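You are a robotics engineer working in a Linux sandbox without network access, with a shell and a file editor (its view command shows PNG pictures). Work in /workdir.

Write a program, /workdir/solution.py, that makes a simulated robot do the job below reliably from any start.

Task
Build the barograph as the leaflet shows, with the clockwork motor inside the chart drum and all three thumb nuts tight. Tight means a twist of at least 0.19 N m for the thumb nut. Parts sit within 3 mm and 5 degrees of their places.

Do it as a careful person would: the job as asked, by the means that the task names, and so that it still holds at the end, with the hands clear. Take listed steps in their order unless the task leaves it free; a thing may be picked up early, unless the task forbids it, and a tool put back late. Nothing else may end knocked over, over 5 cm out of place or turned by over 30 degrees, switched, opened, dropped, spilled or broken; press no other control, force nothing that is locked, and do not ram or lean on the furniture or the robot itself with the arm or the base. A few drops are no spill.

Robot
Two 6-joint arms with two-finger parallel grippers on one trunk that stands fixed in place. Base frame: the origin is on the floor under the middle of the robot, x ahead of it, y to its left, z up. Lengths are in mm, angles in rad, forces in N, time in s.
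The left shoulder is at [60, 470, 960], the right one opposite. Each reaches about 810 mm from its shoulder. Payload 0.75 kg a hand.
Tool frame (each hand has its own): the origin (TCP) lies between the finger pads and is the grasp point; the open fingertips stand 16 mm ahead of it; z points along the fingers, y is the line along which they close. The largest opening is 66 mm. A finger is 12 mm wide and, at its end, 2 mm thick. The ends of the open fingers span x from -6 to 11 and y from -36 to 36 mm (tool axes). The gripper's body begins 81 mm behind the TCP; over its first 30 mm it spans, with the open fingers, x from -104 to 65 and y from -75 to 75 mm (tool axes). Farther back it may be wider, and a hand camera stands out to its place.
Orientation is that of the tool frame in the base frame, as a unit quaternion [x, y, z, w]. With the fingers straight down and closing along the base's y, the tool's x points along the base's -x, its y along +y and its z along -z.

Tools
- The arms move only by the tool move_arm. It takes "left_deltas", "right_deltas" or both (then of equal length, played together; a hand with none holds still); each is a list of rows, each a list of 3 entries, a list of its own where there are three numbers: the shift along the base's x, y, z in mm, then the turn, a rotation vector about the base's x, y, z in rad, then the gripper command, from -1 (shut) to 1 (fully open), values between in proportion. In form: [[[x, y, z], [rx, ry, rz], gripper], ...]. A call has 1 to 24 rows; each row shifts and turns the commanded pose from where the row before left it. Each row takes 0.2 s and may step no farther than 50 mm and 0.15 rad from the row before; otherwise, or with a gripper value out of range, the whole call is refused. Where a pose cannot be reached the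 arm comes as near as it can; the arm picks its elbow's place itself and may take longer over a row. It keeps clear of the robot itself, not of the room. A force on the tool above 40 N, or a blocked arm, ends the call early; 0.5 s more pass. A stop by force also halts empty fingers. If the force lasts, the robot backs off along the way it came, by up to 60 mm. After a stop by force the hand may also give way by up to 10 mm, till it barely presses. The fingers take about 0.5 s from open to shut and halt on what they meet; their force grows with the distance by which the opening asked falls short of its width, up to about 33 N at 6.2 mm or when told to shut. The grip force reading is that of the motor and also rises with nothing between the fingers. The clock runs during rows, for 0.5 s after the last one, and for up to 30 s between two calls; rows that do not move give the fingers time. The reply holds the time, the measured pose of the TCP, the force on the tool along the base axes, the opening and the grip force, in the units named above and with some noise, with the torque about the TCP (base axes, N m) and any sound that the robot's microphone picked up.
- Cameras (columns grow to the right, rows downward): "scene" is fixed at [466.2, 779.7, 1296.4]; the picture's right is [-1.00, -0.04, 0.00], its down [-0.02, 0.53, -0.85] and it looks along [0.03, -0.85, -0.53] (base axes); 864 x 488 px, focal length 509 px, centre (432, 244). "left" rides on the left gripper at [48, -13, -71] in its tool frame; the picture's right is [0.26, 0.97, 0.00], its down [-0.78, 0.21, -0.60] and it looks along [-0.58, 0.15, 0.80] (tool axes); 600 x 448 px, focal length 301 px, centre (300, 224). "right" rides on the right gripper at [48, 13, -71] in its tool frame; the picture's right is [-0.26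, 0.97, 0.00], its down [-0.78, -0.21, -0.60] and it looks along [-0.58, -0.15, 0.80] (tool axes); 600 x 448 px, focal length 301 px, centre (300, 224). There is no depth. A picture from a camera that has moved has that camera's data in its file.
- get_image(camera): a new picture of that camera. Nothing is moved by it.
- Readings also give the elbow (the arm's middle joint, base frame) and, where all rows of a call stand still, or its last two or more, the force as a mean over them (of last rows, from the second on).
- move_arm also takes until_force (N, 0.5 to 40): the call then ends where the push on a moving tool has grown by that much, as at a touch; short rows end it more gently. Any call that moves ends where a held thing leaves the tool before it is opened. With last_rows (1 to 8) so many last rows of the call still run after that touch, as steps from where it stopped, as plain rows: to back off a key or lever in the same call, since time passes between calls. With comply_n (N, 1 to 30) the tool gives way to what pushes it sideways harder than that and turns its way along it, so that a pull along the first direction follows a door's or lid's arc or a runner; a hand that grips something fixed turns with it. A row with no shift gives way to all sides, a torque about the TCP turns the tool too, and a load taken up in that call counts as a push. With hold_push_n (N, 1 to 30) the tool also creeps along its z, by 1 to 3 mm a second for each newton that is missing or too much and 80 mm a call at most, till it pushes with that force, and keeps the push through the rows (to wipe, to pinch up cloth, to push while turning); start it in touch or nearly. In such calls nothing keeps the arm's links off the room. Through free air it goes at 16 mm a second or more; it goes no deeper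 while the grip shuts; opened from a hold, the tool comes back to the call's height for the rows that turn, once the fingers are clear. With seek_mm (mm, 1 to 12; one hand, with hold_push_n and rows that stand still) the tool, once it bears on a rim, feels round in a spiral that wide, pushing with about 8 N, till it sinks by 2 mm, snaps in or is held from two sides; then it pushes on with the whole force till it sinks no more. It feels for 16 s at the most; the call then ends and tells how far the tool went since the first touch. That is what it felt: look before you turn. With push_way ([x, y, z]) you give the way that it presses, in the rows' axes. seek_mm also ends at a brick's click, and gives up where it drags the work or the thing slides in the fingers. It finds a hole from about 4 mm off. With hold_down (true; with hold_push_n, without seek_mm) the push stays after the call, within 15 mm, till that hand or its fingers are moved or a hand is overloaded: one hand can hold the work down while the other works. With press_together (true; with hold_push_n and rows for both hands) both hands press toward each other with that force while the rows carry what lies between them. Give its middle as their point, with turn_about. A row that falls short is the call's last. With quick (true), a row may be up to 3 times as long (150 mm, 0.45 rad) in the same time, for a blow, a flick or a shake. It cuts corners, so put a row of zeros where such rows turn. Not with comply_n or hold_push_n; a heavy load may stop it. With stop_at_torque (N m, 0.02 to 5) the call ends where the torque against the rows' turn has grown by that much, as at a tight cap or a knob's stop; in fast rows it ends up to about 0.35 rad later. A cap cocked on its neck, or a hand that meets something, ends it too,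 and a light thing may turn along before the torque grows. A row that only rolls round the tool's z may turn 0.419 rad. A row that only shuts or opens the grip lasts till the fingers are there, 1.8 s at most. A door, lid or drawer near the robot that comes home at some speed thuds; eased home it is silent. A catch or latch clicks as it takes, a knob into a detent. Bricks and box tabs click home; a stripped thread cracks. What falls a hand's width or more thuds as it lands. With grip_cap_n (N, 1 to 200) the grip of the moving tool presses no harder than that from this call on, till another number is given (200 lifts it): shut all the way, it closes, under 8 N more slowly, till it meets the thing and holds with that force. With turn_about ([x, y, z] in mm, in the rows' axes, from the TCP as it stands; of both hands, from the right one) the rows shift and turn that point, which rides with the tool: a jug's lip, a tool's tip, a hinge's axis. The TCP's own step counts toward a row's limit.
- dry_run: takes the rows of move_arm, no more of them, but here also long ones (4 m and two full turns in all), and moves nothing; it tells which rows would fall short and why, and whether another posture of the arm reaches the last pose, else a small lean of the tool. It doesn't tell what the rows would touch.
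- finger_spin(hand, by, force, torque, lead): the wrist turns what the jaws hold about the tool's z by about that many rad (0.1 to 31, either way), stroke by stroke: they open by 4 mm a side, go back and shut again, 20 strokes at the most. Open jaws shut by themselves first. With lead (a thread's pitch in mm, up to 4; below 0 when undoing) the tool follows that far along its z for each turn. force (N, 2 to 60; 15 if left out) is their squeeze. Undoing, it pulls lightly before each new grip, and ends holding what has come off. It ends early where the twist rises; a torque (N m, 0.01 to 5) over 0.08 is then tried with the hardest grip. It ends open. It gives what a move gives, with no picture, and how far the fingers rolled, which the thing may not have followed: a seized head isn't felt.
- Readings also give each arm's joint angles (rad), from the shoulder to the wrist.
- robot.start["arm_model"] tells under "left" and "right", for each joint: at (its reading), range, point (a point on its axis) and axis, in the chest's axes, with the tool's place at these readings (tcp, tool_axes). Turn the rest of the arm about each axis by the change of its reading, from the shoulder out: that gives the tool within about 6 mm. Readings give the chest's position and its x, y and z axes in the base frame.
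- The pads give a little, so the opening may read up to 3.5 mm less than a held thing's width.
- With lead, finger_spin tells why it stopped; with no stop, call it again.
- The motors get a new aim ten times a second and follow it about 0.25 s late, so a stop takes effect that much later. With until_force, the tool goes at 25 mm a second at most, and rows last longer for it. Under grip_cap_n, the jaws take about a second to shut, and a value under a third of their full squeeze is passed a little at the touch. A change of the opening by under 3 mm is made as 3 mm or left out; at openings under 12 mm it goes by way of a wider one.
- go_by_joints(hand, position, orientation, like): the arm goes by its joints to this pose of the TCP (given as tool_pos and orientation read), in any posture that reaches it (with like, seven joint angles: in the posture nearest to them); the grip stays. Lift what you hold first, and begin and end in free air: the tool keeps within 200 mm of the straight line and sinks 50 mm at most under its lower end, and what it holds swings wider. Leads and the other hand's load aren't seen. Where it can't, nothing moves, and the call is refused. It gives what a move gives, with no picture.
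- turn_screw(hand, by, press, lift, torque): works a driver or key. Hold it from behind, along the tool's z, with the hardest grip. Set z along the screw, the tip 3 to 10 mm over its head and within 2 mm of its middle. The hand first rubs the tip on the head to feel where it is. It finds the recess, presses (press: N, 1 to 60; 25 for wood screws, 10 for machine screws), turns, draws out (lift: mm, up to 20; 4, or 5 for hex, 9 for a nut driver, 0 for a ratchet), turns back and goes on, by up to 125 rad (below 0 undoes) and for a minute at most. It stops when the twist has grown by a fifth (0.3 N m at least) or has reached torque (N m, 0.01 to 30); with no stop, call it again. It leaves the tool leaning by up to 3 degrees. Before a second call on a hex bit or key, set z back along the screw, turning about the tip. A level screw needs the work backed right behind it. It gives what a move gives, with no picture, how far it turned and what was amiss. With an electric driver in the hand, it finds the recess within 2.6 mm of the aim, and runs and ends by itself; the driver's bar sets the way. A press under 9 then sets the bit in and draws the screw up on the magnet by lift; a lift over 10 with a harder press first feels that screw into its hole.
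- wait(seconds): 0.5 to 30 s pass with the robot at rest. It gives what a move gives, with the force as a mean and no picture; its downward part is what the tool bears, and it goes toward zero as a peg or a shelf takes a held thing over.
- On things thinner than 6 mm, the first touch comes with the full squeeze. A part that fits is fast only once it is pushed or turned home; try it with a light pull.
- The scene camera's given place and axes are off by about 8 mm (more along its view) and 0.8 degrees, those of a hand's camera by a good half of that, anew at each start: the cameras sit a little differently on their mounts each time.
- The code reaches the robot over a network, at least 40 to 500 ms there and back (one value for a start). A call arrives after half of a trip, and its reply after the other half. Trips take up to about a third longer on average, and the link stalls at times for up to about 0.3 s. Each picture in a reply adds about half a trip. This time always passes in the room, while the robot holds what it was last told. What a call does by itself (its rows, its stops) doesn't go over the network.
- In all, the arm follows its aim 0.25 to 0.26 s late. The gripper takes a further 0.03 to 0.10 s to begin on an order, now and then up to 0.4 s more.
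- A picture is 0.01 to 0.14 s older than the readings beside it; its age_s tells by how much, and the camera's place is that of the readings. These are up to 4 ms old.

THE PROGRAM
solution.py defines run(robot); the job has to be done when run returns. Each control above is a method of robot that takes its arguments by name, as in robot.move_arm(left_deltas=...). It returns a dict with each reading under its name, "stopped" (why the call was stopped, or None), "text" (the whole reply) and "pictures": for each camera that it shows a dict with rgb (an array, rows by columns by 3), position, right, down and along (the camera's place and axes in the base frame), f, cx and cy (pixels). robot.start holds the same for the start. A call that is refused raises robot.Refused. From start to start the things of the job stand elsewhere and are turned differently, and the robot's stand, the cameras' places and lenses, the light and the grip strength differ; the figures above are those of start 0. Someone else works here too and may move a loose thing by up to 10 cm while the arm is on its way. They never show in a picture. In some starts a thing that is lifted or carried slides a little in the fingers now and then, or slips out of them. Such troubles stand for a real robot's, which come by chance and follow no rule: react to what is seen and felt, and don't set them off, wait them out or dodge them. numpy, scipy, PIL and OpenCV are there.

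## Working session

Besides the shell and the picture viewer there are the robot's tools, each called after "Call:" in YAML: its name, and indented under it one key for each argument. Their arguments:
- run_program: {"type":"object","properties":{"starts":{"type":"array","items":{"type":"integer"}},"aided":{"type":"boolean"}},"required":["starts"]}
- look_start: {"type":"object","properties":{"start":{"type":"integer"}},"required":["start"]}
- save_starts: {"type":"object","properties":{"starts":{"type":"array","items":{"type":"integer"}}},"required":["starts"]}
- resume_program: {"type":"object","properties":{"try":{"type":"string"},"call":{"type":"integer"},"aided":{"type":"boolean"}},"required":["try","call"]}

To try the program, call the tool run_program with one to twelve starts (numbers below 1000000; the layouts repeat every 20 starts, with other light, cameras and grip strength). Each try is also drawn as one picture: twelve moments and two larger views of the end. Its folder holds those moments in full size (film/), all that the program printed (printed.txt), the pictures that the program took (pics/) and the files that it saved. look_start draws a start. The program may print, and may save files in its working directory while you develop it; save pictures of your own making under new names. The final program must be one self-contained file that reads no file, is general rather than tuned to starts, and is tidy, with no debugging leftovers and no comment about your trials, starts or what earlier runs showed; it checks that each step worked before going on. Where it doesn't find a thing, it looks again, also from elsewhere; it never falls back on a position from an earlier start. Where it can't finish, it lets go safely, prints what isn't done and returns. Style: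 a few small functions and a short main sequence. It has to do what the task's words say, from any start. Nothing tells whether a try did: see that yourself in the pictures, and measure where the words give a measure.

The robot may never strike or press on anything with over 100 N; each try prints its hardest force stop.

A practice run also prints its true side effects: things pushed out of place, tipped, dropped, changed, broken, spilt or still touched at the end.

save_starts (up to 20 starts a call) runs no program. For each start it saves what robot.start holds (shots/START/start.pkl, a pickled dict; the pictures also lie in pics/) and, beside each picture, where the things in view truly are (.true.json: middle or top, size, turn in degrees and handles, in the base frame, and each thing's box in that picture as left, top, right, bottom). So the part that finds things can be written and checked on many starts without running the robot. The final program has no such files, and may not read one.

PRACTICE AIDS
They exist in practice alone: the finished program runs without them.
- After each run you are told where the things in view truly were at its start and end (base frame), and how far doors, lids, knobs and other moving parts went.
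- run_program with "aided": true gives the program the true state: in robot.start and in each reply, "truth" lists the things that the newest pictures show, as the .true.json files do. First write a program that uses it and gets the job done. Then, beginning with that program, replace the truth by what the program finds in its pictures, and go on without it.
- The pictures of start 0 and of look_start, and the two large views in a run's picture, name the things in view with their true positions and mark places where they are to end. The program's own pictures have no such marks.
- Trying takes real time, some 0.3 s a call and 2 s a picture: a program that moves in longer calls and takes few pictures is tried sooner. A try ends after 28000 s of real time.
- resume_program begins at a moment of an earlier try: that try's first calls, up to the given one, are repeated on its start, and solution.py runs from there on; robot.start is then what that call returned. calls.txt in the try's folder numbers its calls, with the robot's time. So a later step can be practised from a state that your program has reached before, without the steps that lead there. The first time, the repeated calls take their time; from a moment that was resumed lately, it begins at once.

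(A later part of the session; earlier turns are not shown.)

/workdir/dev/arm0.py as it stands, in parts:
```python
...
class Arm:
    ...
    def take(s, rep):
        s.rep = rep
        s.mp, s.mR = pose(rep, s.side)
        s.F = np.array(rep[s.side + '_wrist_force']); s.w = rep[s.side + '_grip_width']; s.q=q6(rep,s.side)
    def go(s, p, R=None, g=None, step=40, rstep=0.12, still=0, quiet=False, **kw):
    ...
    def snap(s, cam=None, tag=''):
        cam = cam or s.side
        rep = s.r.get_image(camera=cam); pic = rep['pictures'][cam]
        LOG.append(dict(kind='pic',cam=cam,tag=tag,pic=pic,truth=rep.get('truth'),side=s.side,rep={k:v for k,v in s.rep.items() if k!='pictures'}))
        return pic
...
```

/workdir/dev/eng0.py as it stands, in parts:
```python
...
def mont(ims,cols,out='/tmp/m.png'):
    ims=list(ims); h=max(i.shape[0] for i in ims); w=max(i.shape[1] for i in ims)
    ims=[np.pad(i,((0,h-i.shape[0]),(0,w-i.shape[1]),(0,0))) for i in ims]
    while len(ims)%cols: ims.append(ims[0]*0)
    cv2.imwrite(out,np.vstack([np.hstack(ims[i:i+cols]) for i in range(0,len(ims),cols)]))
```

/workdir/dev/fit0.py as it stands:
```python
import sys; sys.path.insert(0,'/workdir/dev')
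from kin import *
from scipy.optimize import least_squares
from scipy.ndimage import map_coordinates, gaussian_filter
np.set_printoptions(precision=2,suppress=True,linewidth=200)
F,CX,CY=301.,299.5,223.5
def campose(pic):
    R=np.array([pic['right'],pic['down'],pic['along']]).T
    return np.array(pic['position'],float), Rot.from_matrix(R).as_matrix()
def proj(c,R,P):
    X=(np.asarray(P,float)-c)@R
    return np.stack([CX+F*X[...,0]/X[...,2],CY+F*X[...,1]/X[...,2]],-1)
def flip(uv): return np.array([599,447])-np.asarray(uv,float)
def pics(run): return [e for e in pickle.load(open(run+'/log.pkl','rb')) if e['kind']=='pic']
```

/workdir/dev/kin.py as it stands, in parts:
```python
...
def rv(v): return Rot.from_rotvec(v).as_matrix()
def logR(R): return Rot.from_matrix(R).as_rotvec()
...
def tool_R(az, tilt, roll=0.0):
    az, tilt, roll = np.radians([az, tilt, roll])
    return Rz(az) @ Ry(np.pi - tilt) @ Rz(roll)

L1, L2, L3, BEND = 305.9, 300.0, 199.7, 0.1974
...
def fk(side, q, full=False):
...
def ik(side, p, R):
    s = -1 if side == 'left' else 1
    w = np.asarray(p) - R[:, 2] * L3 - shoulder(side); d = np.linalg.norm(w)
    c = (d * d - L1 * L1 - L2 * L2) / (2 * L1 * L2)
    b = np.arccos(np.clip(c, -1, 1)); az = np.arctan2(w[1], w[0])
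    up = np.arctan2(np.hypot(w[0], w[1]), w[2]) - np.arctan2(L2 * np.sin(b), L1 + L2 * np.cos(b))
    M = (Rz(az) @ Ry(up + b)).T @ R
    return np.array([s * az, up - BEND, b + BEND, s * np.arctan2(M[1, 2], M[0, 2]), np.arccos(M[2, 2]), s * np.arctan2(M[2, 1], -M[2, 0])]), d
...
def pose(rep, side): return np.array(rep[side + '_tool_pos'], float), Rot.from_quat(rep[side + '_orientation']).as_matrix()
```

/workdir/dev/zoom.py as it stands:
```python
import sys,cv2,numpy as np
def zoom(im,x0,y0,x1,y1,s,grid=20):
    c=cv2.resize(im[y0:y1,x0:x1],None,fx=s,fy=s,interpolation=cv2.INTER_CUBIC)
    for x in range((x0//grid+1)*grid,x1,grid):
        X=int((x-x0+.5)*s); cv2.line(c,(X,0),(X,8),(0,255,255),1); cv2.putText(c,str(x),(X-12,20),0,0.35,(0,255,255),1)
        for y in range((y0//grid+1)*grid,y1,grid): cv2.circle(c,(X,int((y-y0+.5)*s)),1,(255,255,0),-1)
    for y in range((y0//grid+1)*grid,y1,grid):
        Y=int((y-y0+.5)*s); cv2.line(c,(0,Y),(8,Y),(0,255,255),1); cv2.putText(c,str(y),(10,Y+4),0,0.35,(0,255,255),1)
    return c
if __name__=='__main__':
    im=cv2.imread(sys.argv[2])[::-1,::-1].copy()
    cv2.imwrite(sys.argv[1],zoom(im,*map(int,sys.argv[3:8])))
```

View /tmp/m.png

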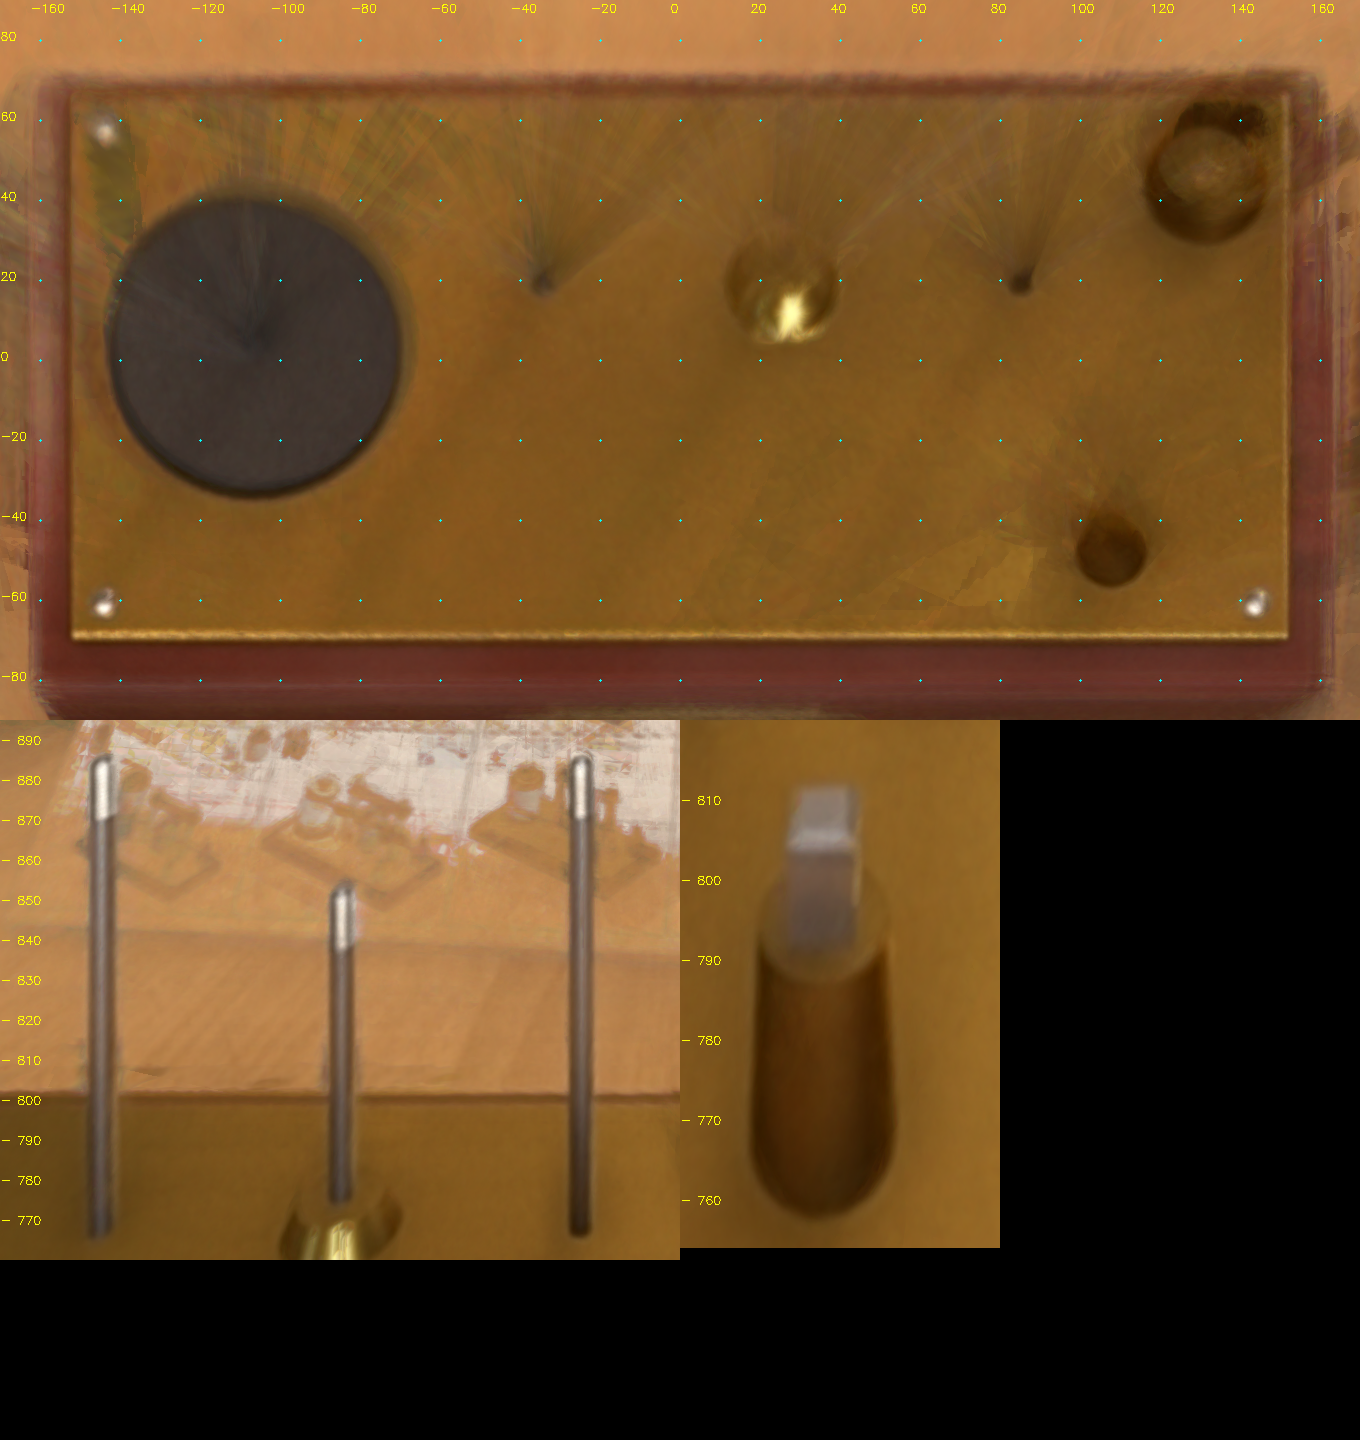

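```bash
cd /workdir; cat > dev/kcal.py <<'E'
from eng0 import *
BA=pickle.load(open('/tmp/ba.pkl','rb')); DATA={}
for run,(Rs,ts,X,g,K,O) in BA.items():
    P=pics('runs/'+run); cnt=np.bincount(O[:,0].astype(int),minlength=len(P))
    for side in('right','left'):
        D=[]
        for i,e in enumerate(P):
            if e['cam']!=side or cnt[i]<80: continue
            c,Rc=campose(e['pic']); p,Rt=pose(e['rep'],side); D.append(dict(tag=e['tag'],c=c,Rc=Rc,p=p,Rt=Rt,ct=-Rs[i].T@ts[i]+[592-g['vA']+19,-50,-2],Rct=Rs[i].T))
        mR=Rot.from_matrix([d['Rt'].T@d['Rc'] for d in D]).mean().as_matrix(); mc=np.mean([d['Rt'].T@(d['c']-d['p']) for d in D],0)
        for d in D:
            Rt=d['Rc']@mR.T; d['q']=ik(side,d['p'],Rt)[0]
        DATA[run,side]=(D,mR,mc)
print(mc,mR,Rot.from_matrix(mR).as_rotvec().round(4).tolist())
def levers(side,q):
    p,R,J=fk(side,q,True); w=p-R[:,2]*L3; g=np.array([0,0,-1.])
    def tq(pt): return (J[:3]+np.cross(J[3:].T,pt-p).T).T@g
    return tq(w)*[0,1,1,0,0,0]/500,tq(w+R[:,2]*100)/100*[0,0,0,1,1,0],(tq(p+R[:,0]*100)-tq(p))/100
def fit(extra,ne,show=False):
    keys=list(DATA)
    def res(x,full=False):
        r=[];out={}
        for j,k in enumerate(keys):
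            D,mR,mc=DATA[k]; y=x[ne+18*j:][:18]; rr=[]
            for d in D:
                p,R=fk(k[1],d['q']+y[:6]+extra(k[1],d,x[:ne])); Rw=rv(y[15:18])
                rr.append(np.r_[Rw@(p+R@(mc+y[6:9])-[592,-50,800])+[592,-50,800]+y[12:15]-d['ct'],R.T@logR(Rw@R@mR@rv(y[9:12])@d['Rct'].T)*200])
            out[k]=np.array(rr); r+=[out[k].ravel(),y/np.r_[[.05]*6,[4]*3,[.007]*3,[2]*3,[.005]*3]]
        return out if full else np.concatenate(r)
    sp=np.zeros((len(res(np.zeros(ne+18*len(keys)))),ne+18*len(keys)),bool); sp[:,:ne]=1; o=0
    for j,k in enumerate(keys): n=len(DATA[k][0])*6+18; sp[o:o+n,ne+18*j:ne+18*j+18]=1; o+=n
    s=least_squares(res,np.zeros(ne+18*len(keys)),jac_sparsity=sp,x_scale='jac',max_nfev=15,tr_options=dict(atol=1e-12,btol=1e-12,maxiter=2000))
    print('extra deg',np.degrees(s.x[:ne]))
    for j,(k,r) in enumerate(res(s.x,True).items()):
        y=s.x[ne+18*j:][:18]; print(k,'off',np.degrees(y[:6]).round(1),'mount',y[6:9].round(1),np.degrees(y[9:12]).round(1),'W',y[12:15].round(1),np.degrees(y[15:]).round(1),'rms',r.std(0)[:3],np.degrees(r.std(0)[3:]/200))
    return s.x,res(s.x,True)
if __name__=='__main__':
    fit(lambda s,d,x:0,0)
    def ex(s,d,x):
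        if 'lv' not in d: d['lv']=levers(s,d['q'])
        a,b,c=d['lv']; return a*[0,x[0],x[1],0,0,0]+b*[0,0,0,x[2],x[3],0]+c*[0,0,0,0,0,x[4]]
    x,r=fit(ex,5)
    k=list(DATA)[0]
    for d,e in zip(DATA[k][0],r[k]): print(d['tag'],d['q'],e[:3].round(1),np.degrees(e[3:]/200))
E
time python3 dev/kcal.py
```

```text
[ 48.52 -12.14 -71.02] [[ 0.26 -0.78 -0.58]
 [ 0.97  0.21  0.15]
 [ 0.   -0.6   0.8 ]] [-0.5442, -0.4182, 1.2624]
extra deg []
('005_start0', 'right') off [-2.2 -0.8  1.2  5.6  0.1  2.4] mount [3.3 2.5 1.8] [-0.  -0.1 -0. ] W [ 1.3 -2.3  4.9] [-0.3  0.3  0.6] rms [1.31 1.14 1.07] [0.1  0.11 0.11]
('005_start0', 'left') off [-1.1 -0.1 -0.3  3.1  0.1  1.3] mount [  9.3  -4.  -16.4] [-0.5 -0.2 -0.2] W [-2.3  3.   0.7] [-0.2  0.2 -0.1] rms [0.83 0.92 0.91] [0.08 0.07 0.07]
('005_start12', 'right') off [-0.9 -1.1  1.1  2.  -0.1  0.8] mount [13.8  2.9 -2.6] [-0.2 -0.2 -0.1] W [ 1.5 -0.3  3. ] [-0.3 -0.1  0.3] rms [1.41 1.29 1.19] [0.08 0.06 0.11]
('005_start12', 'left') off [-0.8 -0.4  0.2  2.4 -0.4 -0.1] mount [ 5.7 -4.5 -4.1] [ 0.5 -0.2 -0.1] W [-1.7  2.4 -1.6] [-0.5 -0.1 -0.1] rms [0.96 1.13 0.95] [0.04 0.04 0.05]
('005_start3', 'right') off [-0.4 -0.6  0.3  0.8 -0.2  0.7] mount [10.5  5.1 -1. ] [0.1 0.4 0.3] W [-1.2 -1.2  2.9] [-0.4  0.   0. ] rms [1.22 1.   1.08] [0.09 0.07 0.11]
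('005_start3', 'left') off [ 1.2 -0.2 -0.  -3.2 -1.   0.2] mount [ 0.7 -7.2  1. ] [-0.2 -0.   0.1] W [-2.   1.6 -1.4] [-0.4 -0.1  0. ] rms [0.91 0.74 0.8 ] [0.07 0.07 0.06]
extra deg [ 0.85 -4.16  0.74 -0.34  0.55]
('005_start0', 'right') off [-2.2 -1.6  3.3  5.6  0.5  2.3] mount [2.7 2.  1.8] [-0.  -0.1 -0. ] W [ 1.4 -2.   5.2] [-0.2  0.2  0.6] rms [1.1  1.08 0.95] [0.1  0.13 0.1 ]
('005_start0', 'left') off [-1.  -1.   2.   3.1  0.5  1.4] mount [  9.2  -3.3 -14.1] [-0.6 -0.2 -0.2] W [-2.6  3.2  1.7] [-0.2  0.2 -0.1] rms [0.75 0.88 0.72] [0.09 0.11 0.13]
('005_start12', 'right') off [-0.9 -1.8  3.3  2.   0.3  0.7] mount [13.   2.4 -2.6] [-0.2 -0.2 -0.1] W [ 1.5 -0.1  3.3] [-0.2 -0.2  0.2] rms [1.24 1.23 1.07] [0.09 0.09 0.03]
('005_start12', 'left') off [-0.7 -1.4  2.5  2.4 -0.1 -0.1] mount [ 5.8 -3.9 -1.7] [ 0.4 -0.2 -0.2] W [-1.9  2.6 -0.5] [-0.5 -0.1 -0.1] rms [0.94 1.1  0.79] [0.06 0.1  0.06]
('005_start3', 'right') off [-0.4 -1.3  2.4  0.8  0.1  0.7] mount [ 9.9  4.5 -1.1] [0.1 0.4 0.3] W [-1.2 -0.9  3.2] [-0.3 -0.1  0. ] rms [1.04 0.95 0.94] [0.1  0.1  0.07]
('005_start3', 'left') off [ 1.2 -1.2  2.3 -3.2 -0.6  0.2] mount [ 0.7 -6.4  3.5] [-0.3 -0.   0. ] W [-2.3  1.7 -0.3] [-0.4 -0.1  0.1] rms [0.9  0.72 0.82] [0.08 0.07 0.08]
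base [ 0.75  0.35  1.68 -0.19  0.69  0.43] [ 0.2 -0.3 -0.1] [-0.04 -0.06  0.02]
hy0+1 [ 0.75  0.35  1.68 -0.19  0.69  0.43] [ 0.2 -0.   0.1] [ 0.01 -0.05  0.06]
hy0-1 [ 0.75  0.35  1.69 -0.19  0.68  0.43] [ 0.2 -0.1  0.3] [-0.05  0.01  0.05]
hy1+1 [ 0.75  0.39  1.69 -0.19  0.68  0.43] [-0.3 -0.6  0.5] [ 0.   -0.07  0.05]
hy1-1 [ 0.75  0.35  1.69 -0.18  0.68  0.42] [ 0.1 -0.   0.2] [0.01 0.06 0.02]
hy2+1 [ 0.75  0.35  1.71 -0.19  0.68  0.42] [ 0.3 -0.4  0.2] [-0.07  0.    0.08]
hy2-1 [ 0.75  0.35  1.68 -0.19  0.68  0.43] [0.6 0.3 0.7] [-0.    0.08  0.04]
hy3+1 [ 0.75  0.35  1.69 -0.19  0.68  0.43] [ 0.1 -0.1 -0.2] [ 0.08 -0.07 -0.01]
hy3-1 [ 0.75  0.35  1.69 -0.19  0.68  0.43] [ 0.3 -0.1  0.3] [-0.08  0.01  0.15]
hy4+1 [ 0.75  0.35  1.69 -0.19  0.68  0.43] [ 0.2 -0.5 -0.1] [-0.09 -0.12  0.06]
hy4-1 [ 0.75  0.35  1.69 -0.19  0.67  0.43] [ 0.4 -0.3  0.2] [-0.02  0.05  0.06]
hy5+1 [ 0.75  0.35  1.69 -0.19  0.68  0.43] [ 0.1 -0.2  0.1] [ 0.01 -0.03 -0.01]
hy5-1 [ 0.75  0.35  1.69 -0.19  0.68  0.43] [ 0.1 -0.3  0.2] [-0.04 -0.02  0.13]
rnd [ 0.21  0.28  1.94  0.68  0.76 -1.5 ] [0.1 2.  0.1] [-0.08  0.52 -0.17]
rnd [ 0.63  0.62  1.08 -0.    1.26  0.09] [-1.5 -0.4  0.3] [ 0.12 -0.16 -0.04]
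rnd [ 0.47  0.21  1.95  0.26  0.69 -0.61] [0.2 0.7 0.9] [ 0.14  0.09 -0.01]
rnd [ 0.86  0.44  1.29 -0.11  1.25  0.79] [1.6 0.4 0.1] [-0.12 -0.01  0.04]
rnd [ 0.42  0.54  1.22  0.13  1.24 -0.51] [-2.2  0.6  0.6] [ 0.   -0.13 -0.17]
rnd [ 0.82  0.76  0.79 -0.07  1.46  0.72] [ 0.2 -0.2  1.1] [-0.03  0.06  0.07]
rnd [ 0.81  0.16  1.95 -0.24  0.66  0.67] [1.8 2.1 0.3] [-0.01 -0.04  0.03]
rnd [ 0.74  0.77  0.67 -0.01  1.67  0.43] [-0.8 -0.9 -0.9] [-0.02 -0.01 -0.11]
rnd [ 0.48  0.07  1.9   0.18  0.94 -0.44] [ 1.   1.9 -0.2] [ 0.16 -0.09  0.  ]
rnd [ 0.94  0.54  1.09 -0.17  1.31  0.71] [ 1.8 -2.5 -0.9] [-0.23  0.05  0.03]
rnd [ 0.96  0.67  0.98 -0.23  1.31  0.83] [ 1.7 -2.3 -0.4] [-0.19  0.07 -0.07]
rnd [ 0.61  0.23  1.61  0.07  1.16 -0.3 ] [ 1.7 -0.6 -0.2] [-0.18  0.03 -0.23]
rnd [0.61 0.7  0.91 0.02 1.4  0.15] [-2.5  0.2  1. ] [ 0.01 -0.12  0.05]
rnd [ 0.28  0.35  1.56  0.35  1.02 -1.05] [-0.8  1.8 -0.5] [ 0.21  0.16 -0.14]
rnd [ 0.76  0.88  0.68 -0.03  1.52  0.62] [-0.4 -0.1  2.1] [ 0.02 -0.    0.05]
rnd [ 0.64  0.12  2.06  0.16  0.52 -0.28] [ 1.2 -0.6 -0.4] [ 0.09 -0.04  0.08]
rnd [ 0.5   0.52  1.12  0.09  1.38 -0.57] [-0.8 -0.6 -0.6] [ 0.13 -0.   -0.08]
rnd [ 0.79  0.85  0.75 -0.1   1.39  0.63] [-0.6 -0.7  1.7] [-0.08  0.03 -0.01]
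rnd [ 0.39  0.26  1.62  0.21  1.05 -0.71] [-0.2  1.5  0.5] [ 0.13  0.1  -0.09]
rnd [ 0.95  0.45  1.54 -0.29  0.9   0.93] [ 2.1 -0.7  0.8] [-0.02  0.15  0.28]
rnd [ 0.37  0.5   1.18  0.21  1.34 -0.78] [-0.9  0.8 -0.1] [ 0.11  0.14 -0.14]
rnd [ 0.38  0.28  1.87  0.47  0.72 -1.1 ] [-0.1  0.1 -0. ] [0.17 0.2  0.13]
ins [ 0.73  0.56  1.39 -0.54  0.5   0.76] [-0.7  0.4 -2.6] [ 0.   -0.22  0.03]
ins [ 0.7   0.71  1.17 -0.44  0.55  0.63] [-1.6  0.3 -1.1] [-0.15 -0.06  0.05]
ins [ 0.62  0.71  1.16  0.02  0.5  -0.01] [-1.5 -0.9 -1.2] [ 0.02 -0.17 -0.04]
ins [ 0.71  0.75  1.13 -0.2   0.33  0.25] [ 0.3 -1.8 -3. ] [-0.02 -0.31 -0.26]
ins [ 0.66  0.65  1.29 -0.59  0.58  0.86] [-2.   2.7 -1.4] [ 0.07 -0.02  0.  ]
real	0m13.826s
user	0m13.743s
sys	0m0.196s
```

```bash
cd /workdir; python3 - <<'E'
s=open('dev/kcal.py').read()
s=s.replace("rr.append(np.r_[Rw@(p+R@(mc+y[6:9])-[592,-50,800])+","rr.append(np.r_[(1+x[ne-1-j//2])*Rw@(p+R@(mc+y[6:9])-[592,-50,800])+")
s=s.replace("[out[k].ravel(),","[out[k].ravel()*3,").replace("lambda s,d,x:0,0","lambda s,d,x:0,3").replace("fit(ex,5)","fit(ex,8)").replace("np.degrees(s.x[:ne]))","np.degrees(s.x[:ne-3]),100*s.x[ne-3:ne])").replace("zip(DATA[k][0],r[k])","zip(DATA[k][0][-10:],r[k][-10:])")
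open('dev/kcal.py','w').write(s)
E
time python3 dev/kcal.py
```

```text
[ 48.52 -12.14 -71.02] [[ 0.26 -0.78 -0.58]
 [ 0.97  0.21  0.15]
 [ 0.   -0.6   0.8 ]] [-0.5442, -0.4182, 1.2624]
extra deg [] [3.02 3.46 3.25]
('005_start0', 'right') off [-1.9  0.1  0.3  5.5  0.5  2.4] mount [-5.4  0.4  0.6] [ 0.1 -0.2 -0.1] W [ 0.7 -1.4  2.1] [ 0.3 -0.1  0.4] rms [0.25 0.28 0.34] [0.06 0.08 0.08]
('005_start0', 'left') off [-0.9 -0.  -0.4  3.   0.2  1.3] mount [ 1.9 -2.2 -9.7] [-0.7 -0.2 -0.1] W [-3.3  3.1 -2.4] [-0.2  0.5  0. ] rms [0.27 0.24 0.4 ] [0.07 0.07 0.07]
('005_start12', 'right') off [-0.7 -0.1  0.2  2.   0.4  0.8] mount [ 4.3  0.8 -4.9] [ 0.  -0.3 -0.2] W [ 1.4  0.4 -1.8] [ 0.2 -0.6  0.1] rms [0.53 0.53 0.49] [0.04 0.04 0.04]
('005_start12', 'left') off [-0.6 -0.5  0.1  2.4 -0.3 -0.1] mount [-1.4 -2.3  2.4] [ 0.5 -0.2 -0.1] W [-1.7  1.6 -4.6] [-0.6 -0.   0. ] rms [0.44 0.53 0.62] [0.04 0.04 0.04]
('005_start3', 'right') off [-0.2  0.1 -0.5  0.7  0.2  0.7] mount [ 2.3  2.5 -2.5] [0.2 0.3 0.2] W [-2.2 -1.  -3.6] [-0.1 -0.2 -0.1] rms [0.21 0.23 0.38] [0.04 0.05 0.07]
('005_start3', 'left') off [ 1.3 -0.3 -0.1 -3.1 -0.9  0.3] mount [-5.8 -5.1  7.1] [-0.3 -0.   0.1] W [-2.7  2.  -5. ] [-0.2  0.   0.1] rms [0.35 0.34 0.63] [0.06 0.06 0.06]
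extra deg [-0.02  0.14  0.26  0.09 -0.23] [3.01 3.45 3.24]
('005_start0', 'right') off [-1.9  0.2  0.3  5.5  0.4  2.4] mount [-5.4  0.4  0.8] [ 0.  -0.2 -0.1] W [ 0.8 -1.3  2.8] [ 0.3 -0.1  0.4] rms [0.25 0.28 0.35] [0.06 0.08 0.08]
('005_start0', 'left') off [-0.9 -0.  -0.4  3.   0.2  1.3] mount [ 1.9 -2.2 -9.5] [-0.7 -0.2 -0.2] W [-3.2  3.  -1.7] [-0.3  0.5  0. ] rms [0.27 0.24 0.41] [0.07 0.07 0.07]
('005_start12', 'right') off [-0.7 -0.   0.1  2.   0.3  0.8] mount [ 4.3  0.7 -4.6] [-0.  -0.2 -0.1] W [ 1.4  0.5 -1.2] [ 0.2 -0.6  0.1] rms [0.53 0.53 0.49] [0.04 0.04 0.04]
('005_start12', 'left') off [-0.6 -0.5  0.1  2.4 -0.4 -0.2] mount [-1.4 -2.3  2.6] [ 0.4 -0.2 -0.1] W [-1.5  1.4 -3.8] [-0.6 -0.   0. ] rms [0.44 0.53 0.62] [0.04 0.04 0.03]
('005_start3', 'right') off [-0.2  0.1 -0.5  0.7  0.1  0.7] mount [ 2.4  2.5 -2.3] [0.2 0.4 0.3] W [-2.1 -0.9 -2.9] [-0.1 -0.2 -0.2] rms [0.21 0.23 0.39] [0.04 0.05 0.06]
('005_start3', 'left') off [ 1.3 -0.3 -0.1 -3.1 -0.9  0.3] mount [-5.8 -5.1  7.3] [-0.3 -0.   0. ] W [-2.5  1.8 -4.2] [-0.3 -0.   0.1] rms [0.35 0.34 0.62] [0.05 0.06 0.05]
rnd [ 0.79  0.85  0.75 -0.1   1.39  0.63] [0.2 0.1 0.2] [-0.04 -0.02 -0.01]
rnd [ 0.39  0.26  1.62  0.21  1.05 -0.71] [-0.1  0.2  0.5] [-0.06  0.13 -0.01]
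rnd [ 0.95  0.45  1.54 -0.29  0.9   0.93] [-0.1  0.2 -0.1] [0.   0.02 0.22]
rnd [ 0.37  0.5   1.18  0.21  1.34 -0.78] [0.1 0.2 0.2] [-0.05  0.09 -0.04]
rnd [ 0.38  0.28  1.87  0.47  0.72 -1.1 ] [-0.1 -0.1 -0.2] [ 0.08 -0.04  0.15]
ins [ 0.73  0.56  1.39 -0.54  0.5   0.76] [ 0.   0.1 -0.5] [ 0.1  -0.19  0.02]
ins [ 0.7   0.71  1.17 -0.44  0.55  0.63] [-0.   0.2  0.5] [-0.05  0.    0.06]
ins [ 0.62  0.71  1.16  0.02  0.5  -0.01] [ 0.1 -0.2  0.4] [-0.03  0.01  0.03]
ins [ 0.71  0.75  1.13 -0.2   0.33  0.25] [ 0.7 -0.2 -0.4] [ 0.03 -0.12 -0.21]
ins [ 0.66  0.65  1.29 -0.59  0.58  0.86] [ 0.1  0.7 -0. ] [ 0.13 -0.04 -0.  ]
real	0m18.777s
user	0m18.436s
sys	0m0.183s
```

```bash
cd /workdir; cat > dev/t.py <<'E'
from eng0 import *
from zoom import zoom
mR=rv([-0.5442, -0.4182, 1.2624]); S=np.diag([1,-1,1.])
mount={('005_start0','right'):([-5.4,0.4,0.6],[.1,-.2,-.1]),('005_start0','left'):([1.9,-2.2,-9.7],[-.7,-.2,-.1]),('005_start3','right'):([2.3,2.5,-2.5],[.2,.3,.2]),('005_start3','left'):([-5.8,-5.1,7.1],[-.3,0,.1])}
out=[]
for (run,side),(dc,dr) in mount.items():
    P=[e for e in pics('runs/'+run) if e['cam']==side]
    im=np.median([e['pic']['rgb'] for e in P],0); im=(255*(im/120).clip(0,1)**.7).astype('u1')[...,::-1].copy()
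    R=mR if side=='left' else S@mR@np.diag([-1,1,1]); c=np.array([48.5,-12.15 if side=='left' else 12.15,-71])+dc; R=R@rv(np.radians(dr))
    for y in(-33,33):
        Zs,Xs=np.meshgrid(np.arange(-70,25,.25),np.arange(-35,35,.25)); uv=proj(c,R,np.stack([Xs,0*Xs+y,Zs],-1)).astype('f4')
        o=cv2.remap(im,uv[...,0],uv[...,1],cv2.INTER_CUBIC)
        for z in range(-60,25,10):
            cv2.putText(o,str(z),((z+70)*4-8,10),0,.35,(0,255,255),1)
            for x in range(-30,35,10): cv2.circle(o,((z+70)*4,(x+35)*4),1,(255,255,0),-1); cv2.putText(o,str(x),(0,(x+35)*4),0,.35,(0,255,255),1)
        out.append(o)
mont(out,4)
im=cv2.imread('runs/004_start0/pics/075_left.png')[::-1,::-1]; im2=cv2.imread('runs/004_start0/pics/078_left.png')[::-1,::-1]
g=lambda i:(255*(i/255.)**.55).astype('u1')
mont([zoom(g(im),250,20,450,280,3),zoom(g(im2),270,20,470,280,3)],2,'/tmp/m2.png')
mont([cv2.imread('/tmp/m.png'),cv2.imread('/tmp/m2.png')],1); a=cv2.imread('/tmp/m.png'); cv2.imwrite('/tmp/m.png',np.vstack([a[:560],a[780:]]))
E
python3 dev/t.py
```

```text
(no output)
```

View /tmp/m.png

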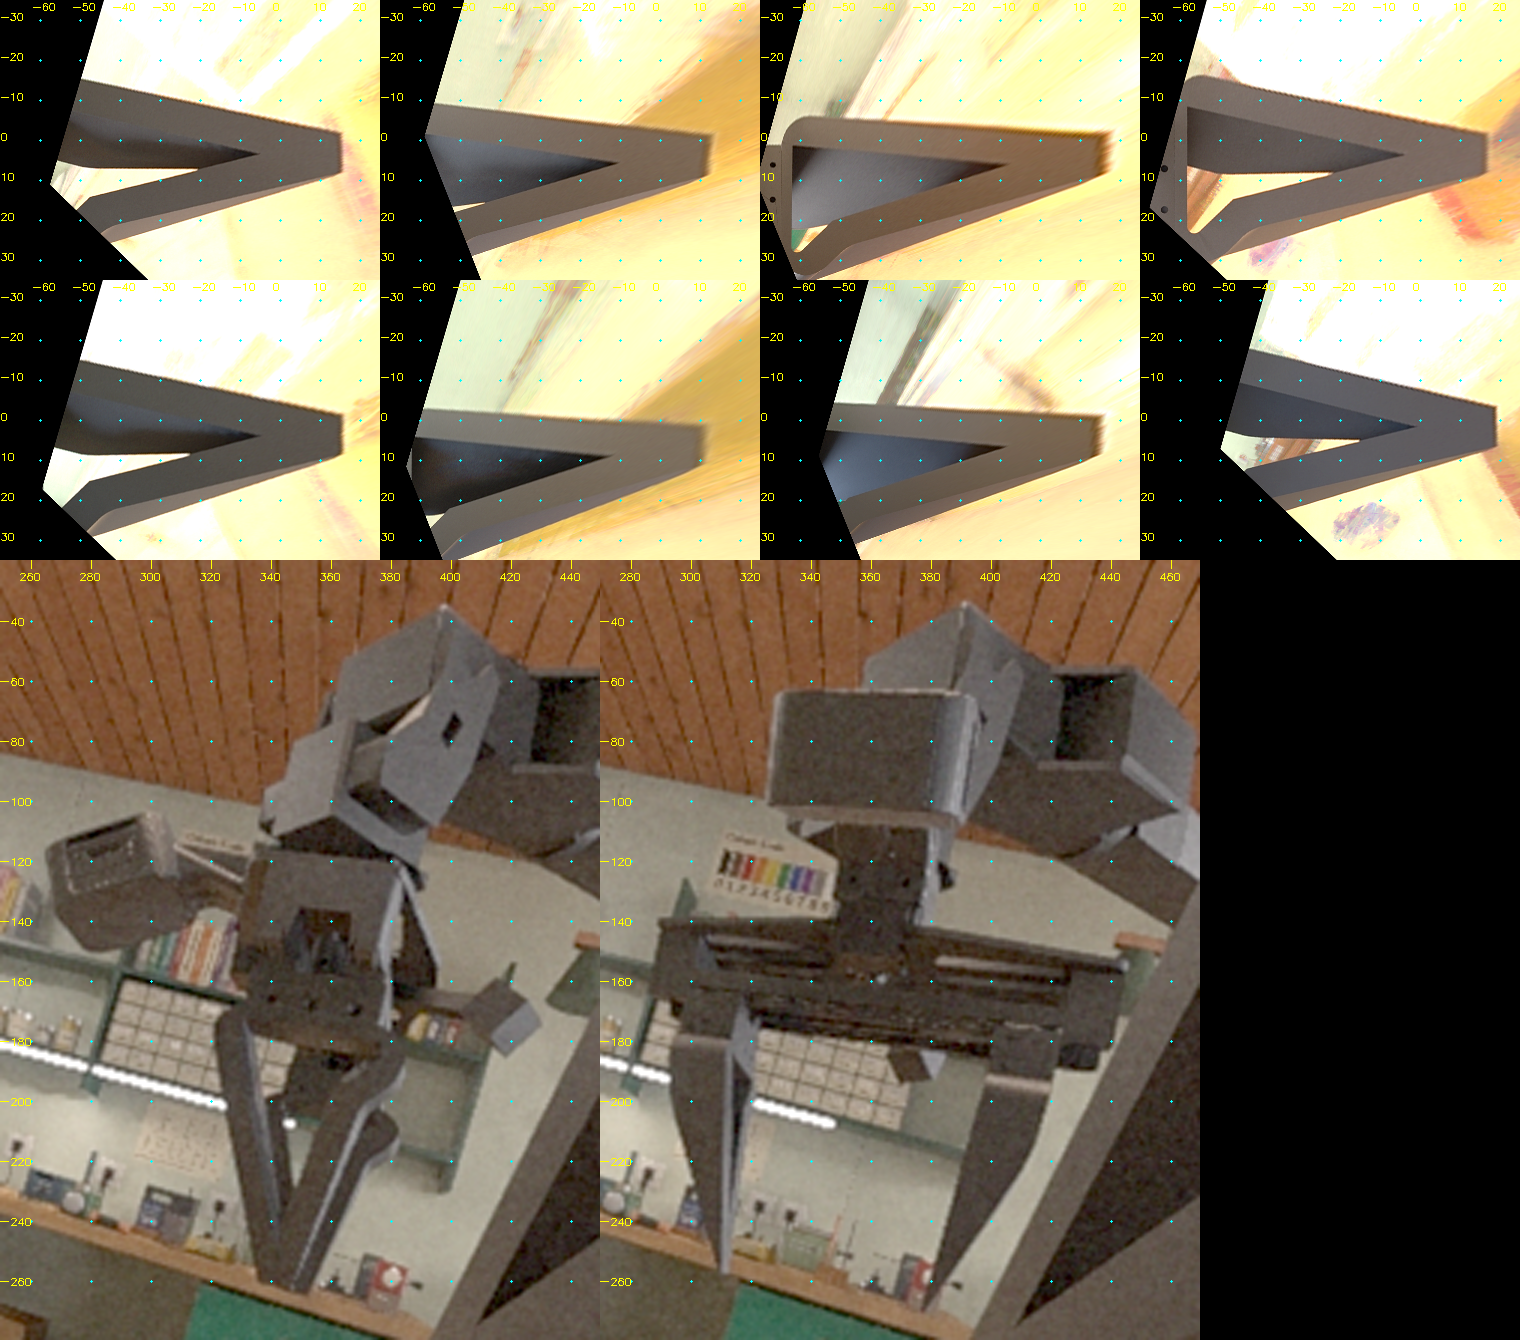

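```bash
cd /workdir; cat > dev/t.py <<'E'
from fit0 import *
np.set_printoptions(precision=2,suppress=True,linewidth=200)
for run in['005_start0','005_start12']:
  for side in('right','left'):
    L=[e for e in pickle.load(open(f'runs/{run}/log.pkl','rb')) if e['kind']=='move' and e['side']==side]
    D=[];T=[];G=[]
    for e in L:
        p,R=pose(e['rep'],side); q=ik(side,p,R)[0]; qc=ik(side,e['p'],e['R'])[0]; J=fk(side,q,True)[2]
        T.append(J[:3].T@e['rep'][side+'_wrist_force']/1000+J[3:].T@e['rep'][side+'_moment']); D.append(1000*(qc-q))
        w=p-R[:,2]*100; G.append(-(J[:3]+np.cross(J[3:].T,w-p).T)[2]/1000)
    D,T,G=map(np.array,(D,T,G))
    for j in range(6):
        A=np.c_[T[:,j],G[:,j],np.ones(len(T))]; c=np.linalg.lstsq(A,D[:,j],rcond=None)[0]
        print(run,side,j,'mrad/Nm, grav, const',c,'res %.1f'%(D[:,j]-A@c).std(),'tau pct',np.percentile(T[:,j],[3,25,50,75,97]),'d pct',np.percentile(D[:,j],[3,25,50,75,97]).round())
E
python3 dev/t.py
```

```text
005_start0 right 0 mrad/Nm, grav, const [-0.53  0.    4.65] res 1.6 tau pct [-0.93 -0.28  0.06  0.43  0.86] d pct [2. 4. 4. 5. 8.]
005_start0 right 1 mrad/Nm, grav, const [ -6.96 -47.48  21.07] res 16.8 tau pct [-1.8  -0.05  1.01  1.7   3.07] d pct [-32. -27. -26.   8.  21.]
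005_start0 right 2 mrad/Nm, grav, const [ -2.77 -97.7   18.39] res 8.5 tau pct [-3.32 -1.32  0.18  2.    4.24] d pct [-34. -19. -16. -14.   9.]
005_start0 right 3 mrad/Nm, grav, const [ -4.33 -80.38 -20.2 ] res 6.2 tau pct [-0.16 -0.04  0.06  0.13  0.27] d pct [-31. -25. -22. -19.  -9.]
005_start0 right 4 mrad/Nm, grav, const [  1.15 259.06  -2.62] res 9.3 tau pct [-2.36 -0.94 -0.12  0.9   2.93] d pct [-18.   8.  12.  16.  23.]
005_start0 right 5 mrad/Nm, grav, const [-18.05   0.    20.49] res 6.7 tau pct [-0.06 -0.03  0.    0.03  0.07] d pct [ 5. 17. 21. 25. 30.]
005_start0 left 0 mrad/Nm, grav, const [-0.59  0.    6.67] res 4.1 tau pct [-1.26 -0.45 -0.14  0.15  0.82] d pct [ 2.  4.  7.  8. 14.]
005_start0 left 1 mrad/Nm, grav, const [ -2.05 181.53 -91.36] res 14.9 tau pct [-2.44 -1.17 -0.17  1.05  2.24] d pct [-34.  -8.  11.  13.  23.]
005_start0 left 2 mrad/Nm, grav, const [  -3.89 -148.25   33.72] res 12.4 tau pct [-3.5  -2.23 -0.94  3.43  4.26] d pct [-47. -22. -15.  -3.  20.]
005_start0 left 3 mrad/Nm, grav, const [-17.38 404.05 -22.4 ] res 10.9 tau pct [-0.22 -0.11  0.    0.09  0.3 ] d pct [-52. -20. -15. -13.  -4.]
005_start0 left 4 mrad/Nm, grav, const [ 2.78 85.08  2.3 ] res 14.3 tau pct [-2.17 -0.98 -0.23  2.08  2.99] d pct [-28.  -2.   8.  16.  28.]
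005_start0 left 5 mrad/Nm, grav, const [-66.82   0.    18.91] res 13.5 tau pct [-0.07 -0.02  0.02  0.04  0.07] d pct [ 3. 13. 15. 20. 58.]
005_start12 right 0 mrad/Nm, grav, const [-0.6   0.    3.84] res 1.9 tau pct [-1.07 -0.3   0.07  0.45  1.03] d pct [1. 3. 4. 4. 9.]
005_start12 right 1 mrad/Nm, grav, const [ -5.21 -75.48  35.84] res 18.1 tau pct [-1.34 -0.01  0.9   1.89  3.31] d pct [-30. -27. -26.  12.  24.]
005_start12 right 2 mrad/Nm, grav, const [  -3.14 -169.88   39.06] res 9.5 tau pct [-3.39 -1.37  0.44  2.35  4.38] d pct [-44. -24. -21. -17.   9.]
005_start12 right 3 mrad/Nm, grav, const [ -4.67  21.3  -20.13] res 6.8 tau pct [-0.18 -0.05  0.07  0.15  0.27] d pct [-30. -23. -20. -16.  -8.]
005_start12 right 4 mrad/Nm, grav, const [  1.65 325.69  -3.09] res 10.1 tau pct [-2.33 -1.01 -0.1   1.14  2.94] d pct [-18.  12.  16.  19.  27.]
005_start12 right 5 mrad/Nm, grav, const [-17.17   0.    17.53] res 7.7 tau pct [-0.06 -0.03  0.    0.03  0.08] d pct [ 2. 14. 18. 22. 29.]
005_start12 left 0 mrad/Nm, grav, const [0.02 0.   7.04] res 4.3 tau pct [-0.88 -0.42 -0.17  0.19  0.63] d pct [-0.  5.  7.  9. 16.]
005_start12 left 1 mrad/Nm, grav, const [ -4.23 170.32 -80.9 ] res 13.9 tau pct [-1.53 -0.81  0.08  0.97  2.14] d pct [-29.  -9.  14.  17.  27.]
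005_start12 left 2 mrad/Nm, grav, const [  -4.03 -177.05   39.01] res 11.8 tau pct [-2.93 -1.54  1.14  3.01  3.99] d pct [-50. -27. -21. -12.  13.]
005_start12 left 3 mrad/Nm, grav, const [-11.73 377.75 -23.32] res 10.8 tau pct [-0.19 -0.07  0.01  0.12  0.32] d pct [-54. -22. -17. -14.  -5.]
005_start12 left 4 mrad/Nm, grav, const [  3.61 -13.97   3.44] res 13.3 tau pct [-2.05 -0.62  0.25  1.87  2.89] d pct [-26.   0.   8.  12.  27.]
005_start12 left 5 mrad/Nm, grav, const [-33.44   0.    20.11] res 13.8 tau pct [-0.07 -0.01  0.    0.04  0.08] d pct [ 4. 13. 16. 21. 58.]
```

```bash
cd /workdir; cat dev/kin.py dev/arm0.py > solution.py; cat >> solution.py <<'E'
import sys
def run(robot):
    sys.stdout=open('out.txt','w')
    R = Arm(robot, 'right'); z=[[0,0,0],[0,0,0],1]
    def show(tag,rep):
        R.take(rep); print(tag,R.mp,(1000*(ik('right',R.mp,R.mR)[0]-q0)).round(),R.F,rep['right_moment'],rep['stopped'],rep['t'])
    q0=ik('right',R.mp,R.mR)[0]
    print(robot.dry_run(right_deltas=[z])['text'])
    for k in range(3): show('still',robot.move_arm(right_deltas=[z]))
    R.go([450,-250,1000], tool_R(20, 30)); R.go([600,-90,960], tool_R(20,45)); q0=ik('right',R.p,R.R)[0]
    print(robot.dry_run(right_deltas=[z])['text'])
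    print(robot.dry_run(right_deltas=[[[200,0,0],[0,0,0],1]])['text'])
    for k in range(8): show('still',robot.move_arm(right_deltas=[z]))
    for k in range(3): show('still10',robot.move_arm(right_deltas=[z]*10))
    for k in range(8): show('tiny',robot.move_arm(right_deltas=[[[0,0,.01*(-1)**k],[0,0,0],1]]))
    for k in range(14): show('dn',robot.move_arm(right_deltas=[[[0,0,-.5],[0,0,0],1]]*6))
    for k in range(14): show('up',robot.move_arm(right_deltas=[[[0,0,.5],[0,0,0],1]]*6))
    for k in range(10): show('x+',robot.move_arm(right_deltas=[[[.2,.15,0],[0,0,0],1]]*4))
    for k in range(10): show('x-',robot.move_arm(right_deltas=[[[-.2,-.15,0],[0,0,0],1]]*4))
    for k in range(4): show('dnF',robot.move_arm(right_deltas=[[[0,0,-2],[0,0,0],1]]*5,until_force=6))
    for k in range(2): show('still',robot.move_arm(right_deltas=[z]))
    for k in range(4): show('upF',robot.move_arm(right_deltas=[[[0,0,2],[0,0,0],1]]*5,until_force=6))
    for k in range(2): show('comply',robot.move_arm(right_deltas=[z]*5,comply_n=5))
    for k in range(2): show('still',robot.move_arm(right_deltas=[z]))
    rep=robot.go_by_joints(hand='right',position=[600,-90,960],orientation=Rot.from_matrix(tool_R(20,45)).as_quat().tolist()); show('gbj',rep)
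    for k in range(2): show('still',robot.move_arm(right_deltas=[z]))
    # is the plinth fixed? lean on its front edge with closed fingers
    R.p=np.array([600,-90,960.]); R.go([470,-100,850],tool_R(20,45),g=-1); R.go([470,-100,768],tool_R(20,45))
    for k in range(5):
        rep=robot.move_arm(right_deltas=[[[3,0,0],[0,0,0],-1]]*5,until_force=15); show('push',rep)
        if rep['stopped']: print(rep['text']); break
    for k in range(2): show('still',robot.move_arm(right_deltas=[[[0,0,0],[0,0,0],-1]]))
    for k in range(4): show('more',robot.move_arm(right_deltas=[[[2,0,0],[0,0,0],-1]]*2))
    R.snap('scene')
    show('back',robot.move_arm(right_deltas=[[[-10,0,10],[0,0,0],-1]]*5))
    sys.stdout.close(); sys.stdout=sys.__stdout__
E
```

```text
(no output)
```

Call:
run_program:
  starts: [0]
  aided: true

```text
start 0: the program ran to its end; ended at 148 s after 107 calls; force stops 0; side effects: none; picture: runs/006_start0/film.png
truly, at the start (base frame, mm): aneroid capsule middle [478.0, 215.0, 754.0], turned -89.0 degrees; aneroid capsule middle [477.0, 285.0, 754.0], turned -89.0 degrees; aneroid capsule middle [553.0, 216.0, 754.0], turned -89.0 degrees; aneroid capsule middle [552.0, 286.0, 754.0], turned -89.0 degrees; aneroid capsule middle [552.0, 356.0, 754.0], turned -89.0 degrees; brass pillar middle [672.0, -322.0, 794.0], turned -93.0 degrees; brass pillar middle [669.0, -382.0, 794.0], turned -93.0 degrees; cross beam middle [529.0, -379.0, 760.0], turned -93.0 degrees; clockwork motor middle [658.0, 217.0, 772.0], turned -89.0 degrees; chart drum middle [657.0, 327.0, 796.0], turned -89.0 degrees; pen arm middle [595.0, -398.0, 770.0], turned -93.0 degrees; ink bottle middle [460.0, -445.0, 771.0], turned -93.0 degrees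; thumb nut middle [468.0, -310.0, 755.0], turned -93.0 degrees; thumb nut middle [464.0, -370.0, 755.0], turned -93.0 degrees; thumb nut middle [477.0, 358.0, 755.0], turned -89.0 degrees; barograph plinth middle [592.0, -50.0, 812.0], turned -90.0 degrees
truly, at the end (base frame, mm): aneroid capsule middle [478.0, 215.0, 754.0], turned -89.0 degrees; aneroid capsule middle [477.0, 285.0, 754.0], turned -89.0 degrees; aneroid capsule middle [553.0, 216.0, 754.0], turned -89.0 degrees; aneroid capsule middle [552.0, 286.0, 754.0], turned -89.0 degrees; aneroid capsule middle [552.0, 356.0, 754.0], turned -89.0 degrees; brass pillar middle [672.0, -322.0, 794.0], turned -93.0 degrees; brass pillar middle [669.0, -382.0, 794.0], turned -93.0 degrees; cross beam middle [529.0, -379.0, 760.0], turned -93.0 degrees; clockwork motor middle [658.0, 217.0, 772.0], turned -89.0 degrees; chart drum middle [657.0, 327.0, 796.0], turned -89.0 degrees; pen arm middle [595.0, -398.0, 770.0], turned -93.0 degrees; thumb nut middle [477.0, 358.0, 755.0], turned -89.0 degrees; barograph plinth middle [636.0, -44.0, 812.0], turned -78.0 degrees; barograph pen board middle [563.0, -391.0, 757.0], turned -93.0 degrees; barograph leaflet middle [897.0, -53.0, 873.0], turned -95.0 degrees; barograph drum board middle [572.0, 281.0, 752.0], turned -89.0 degrees
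```

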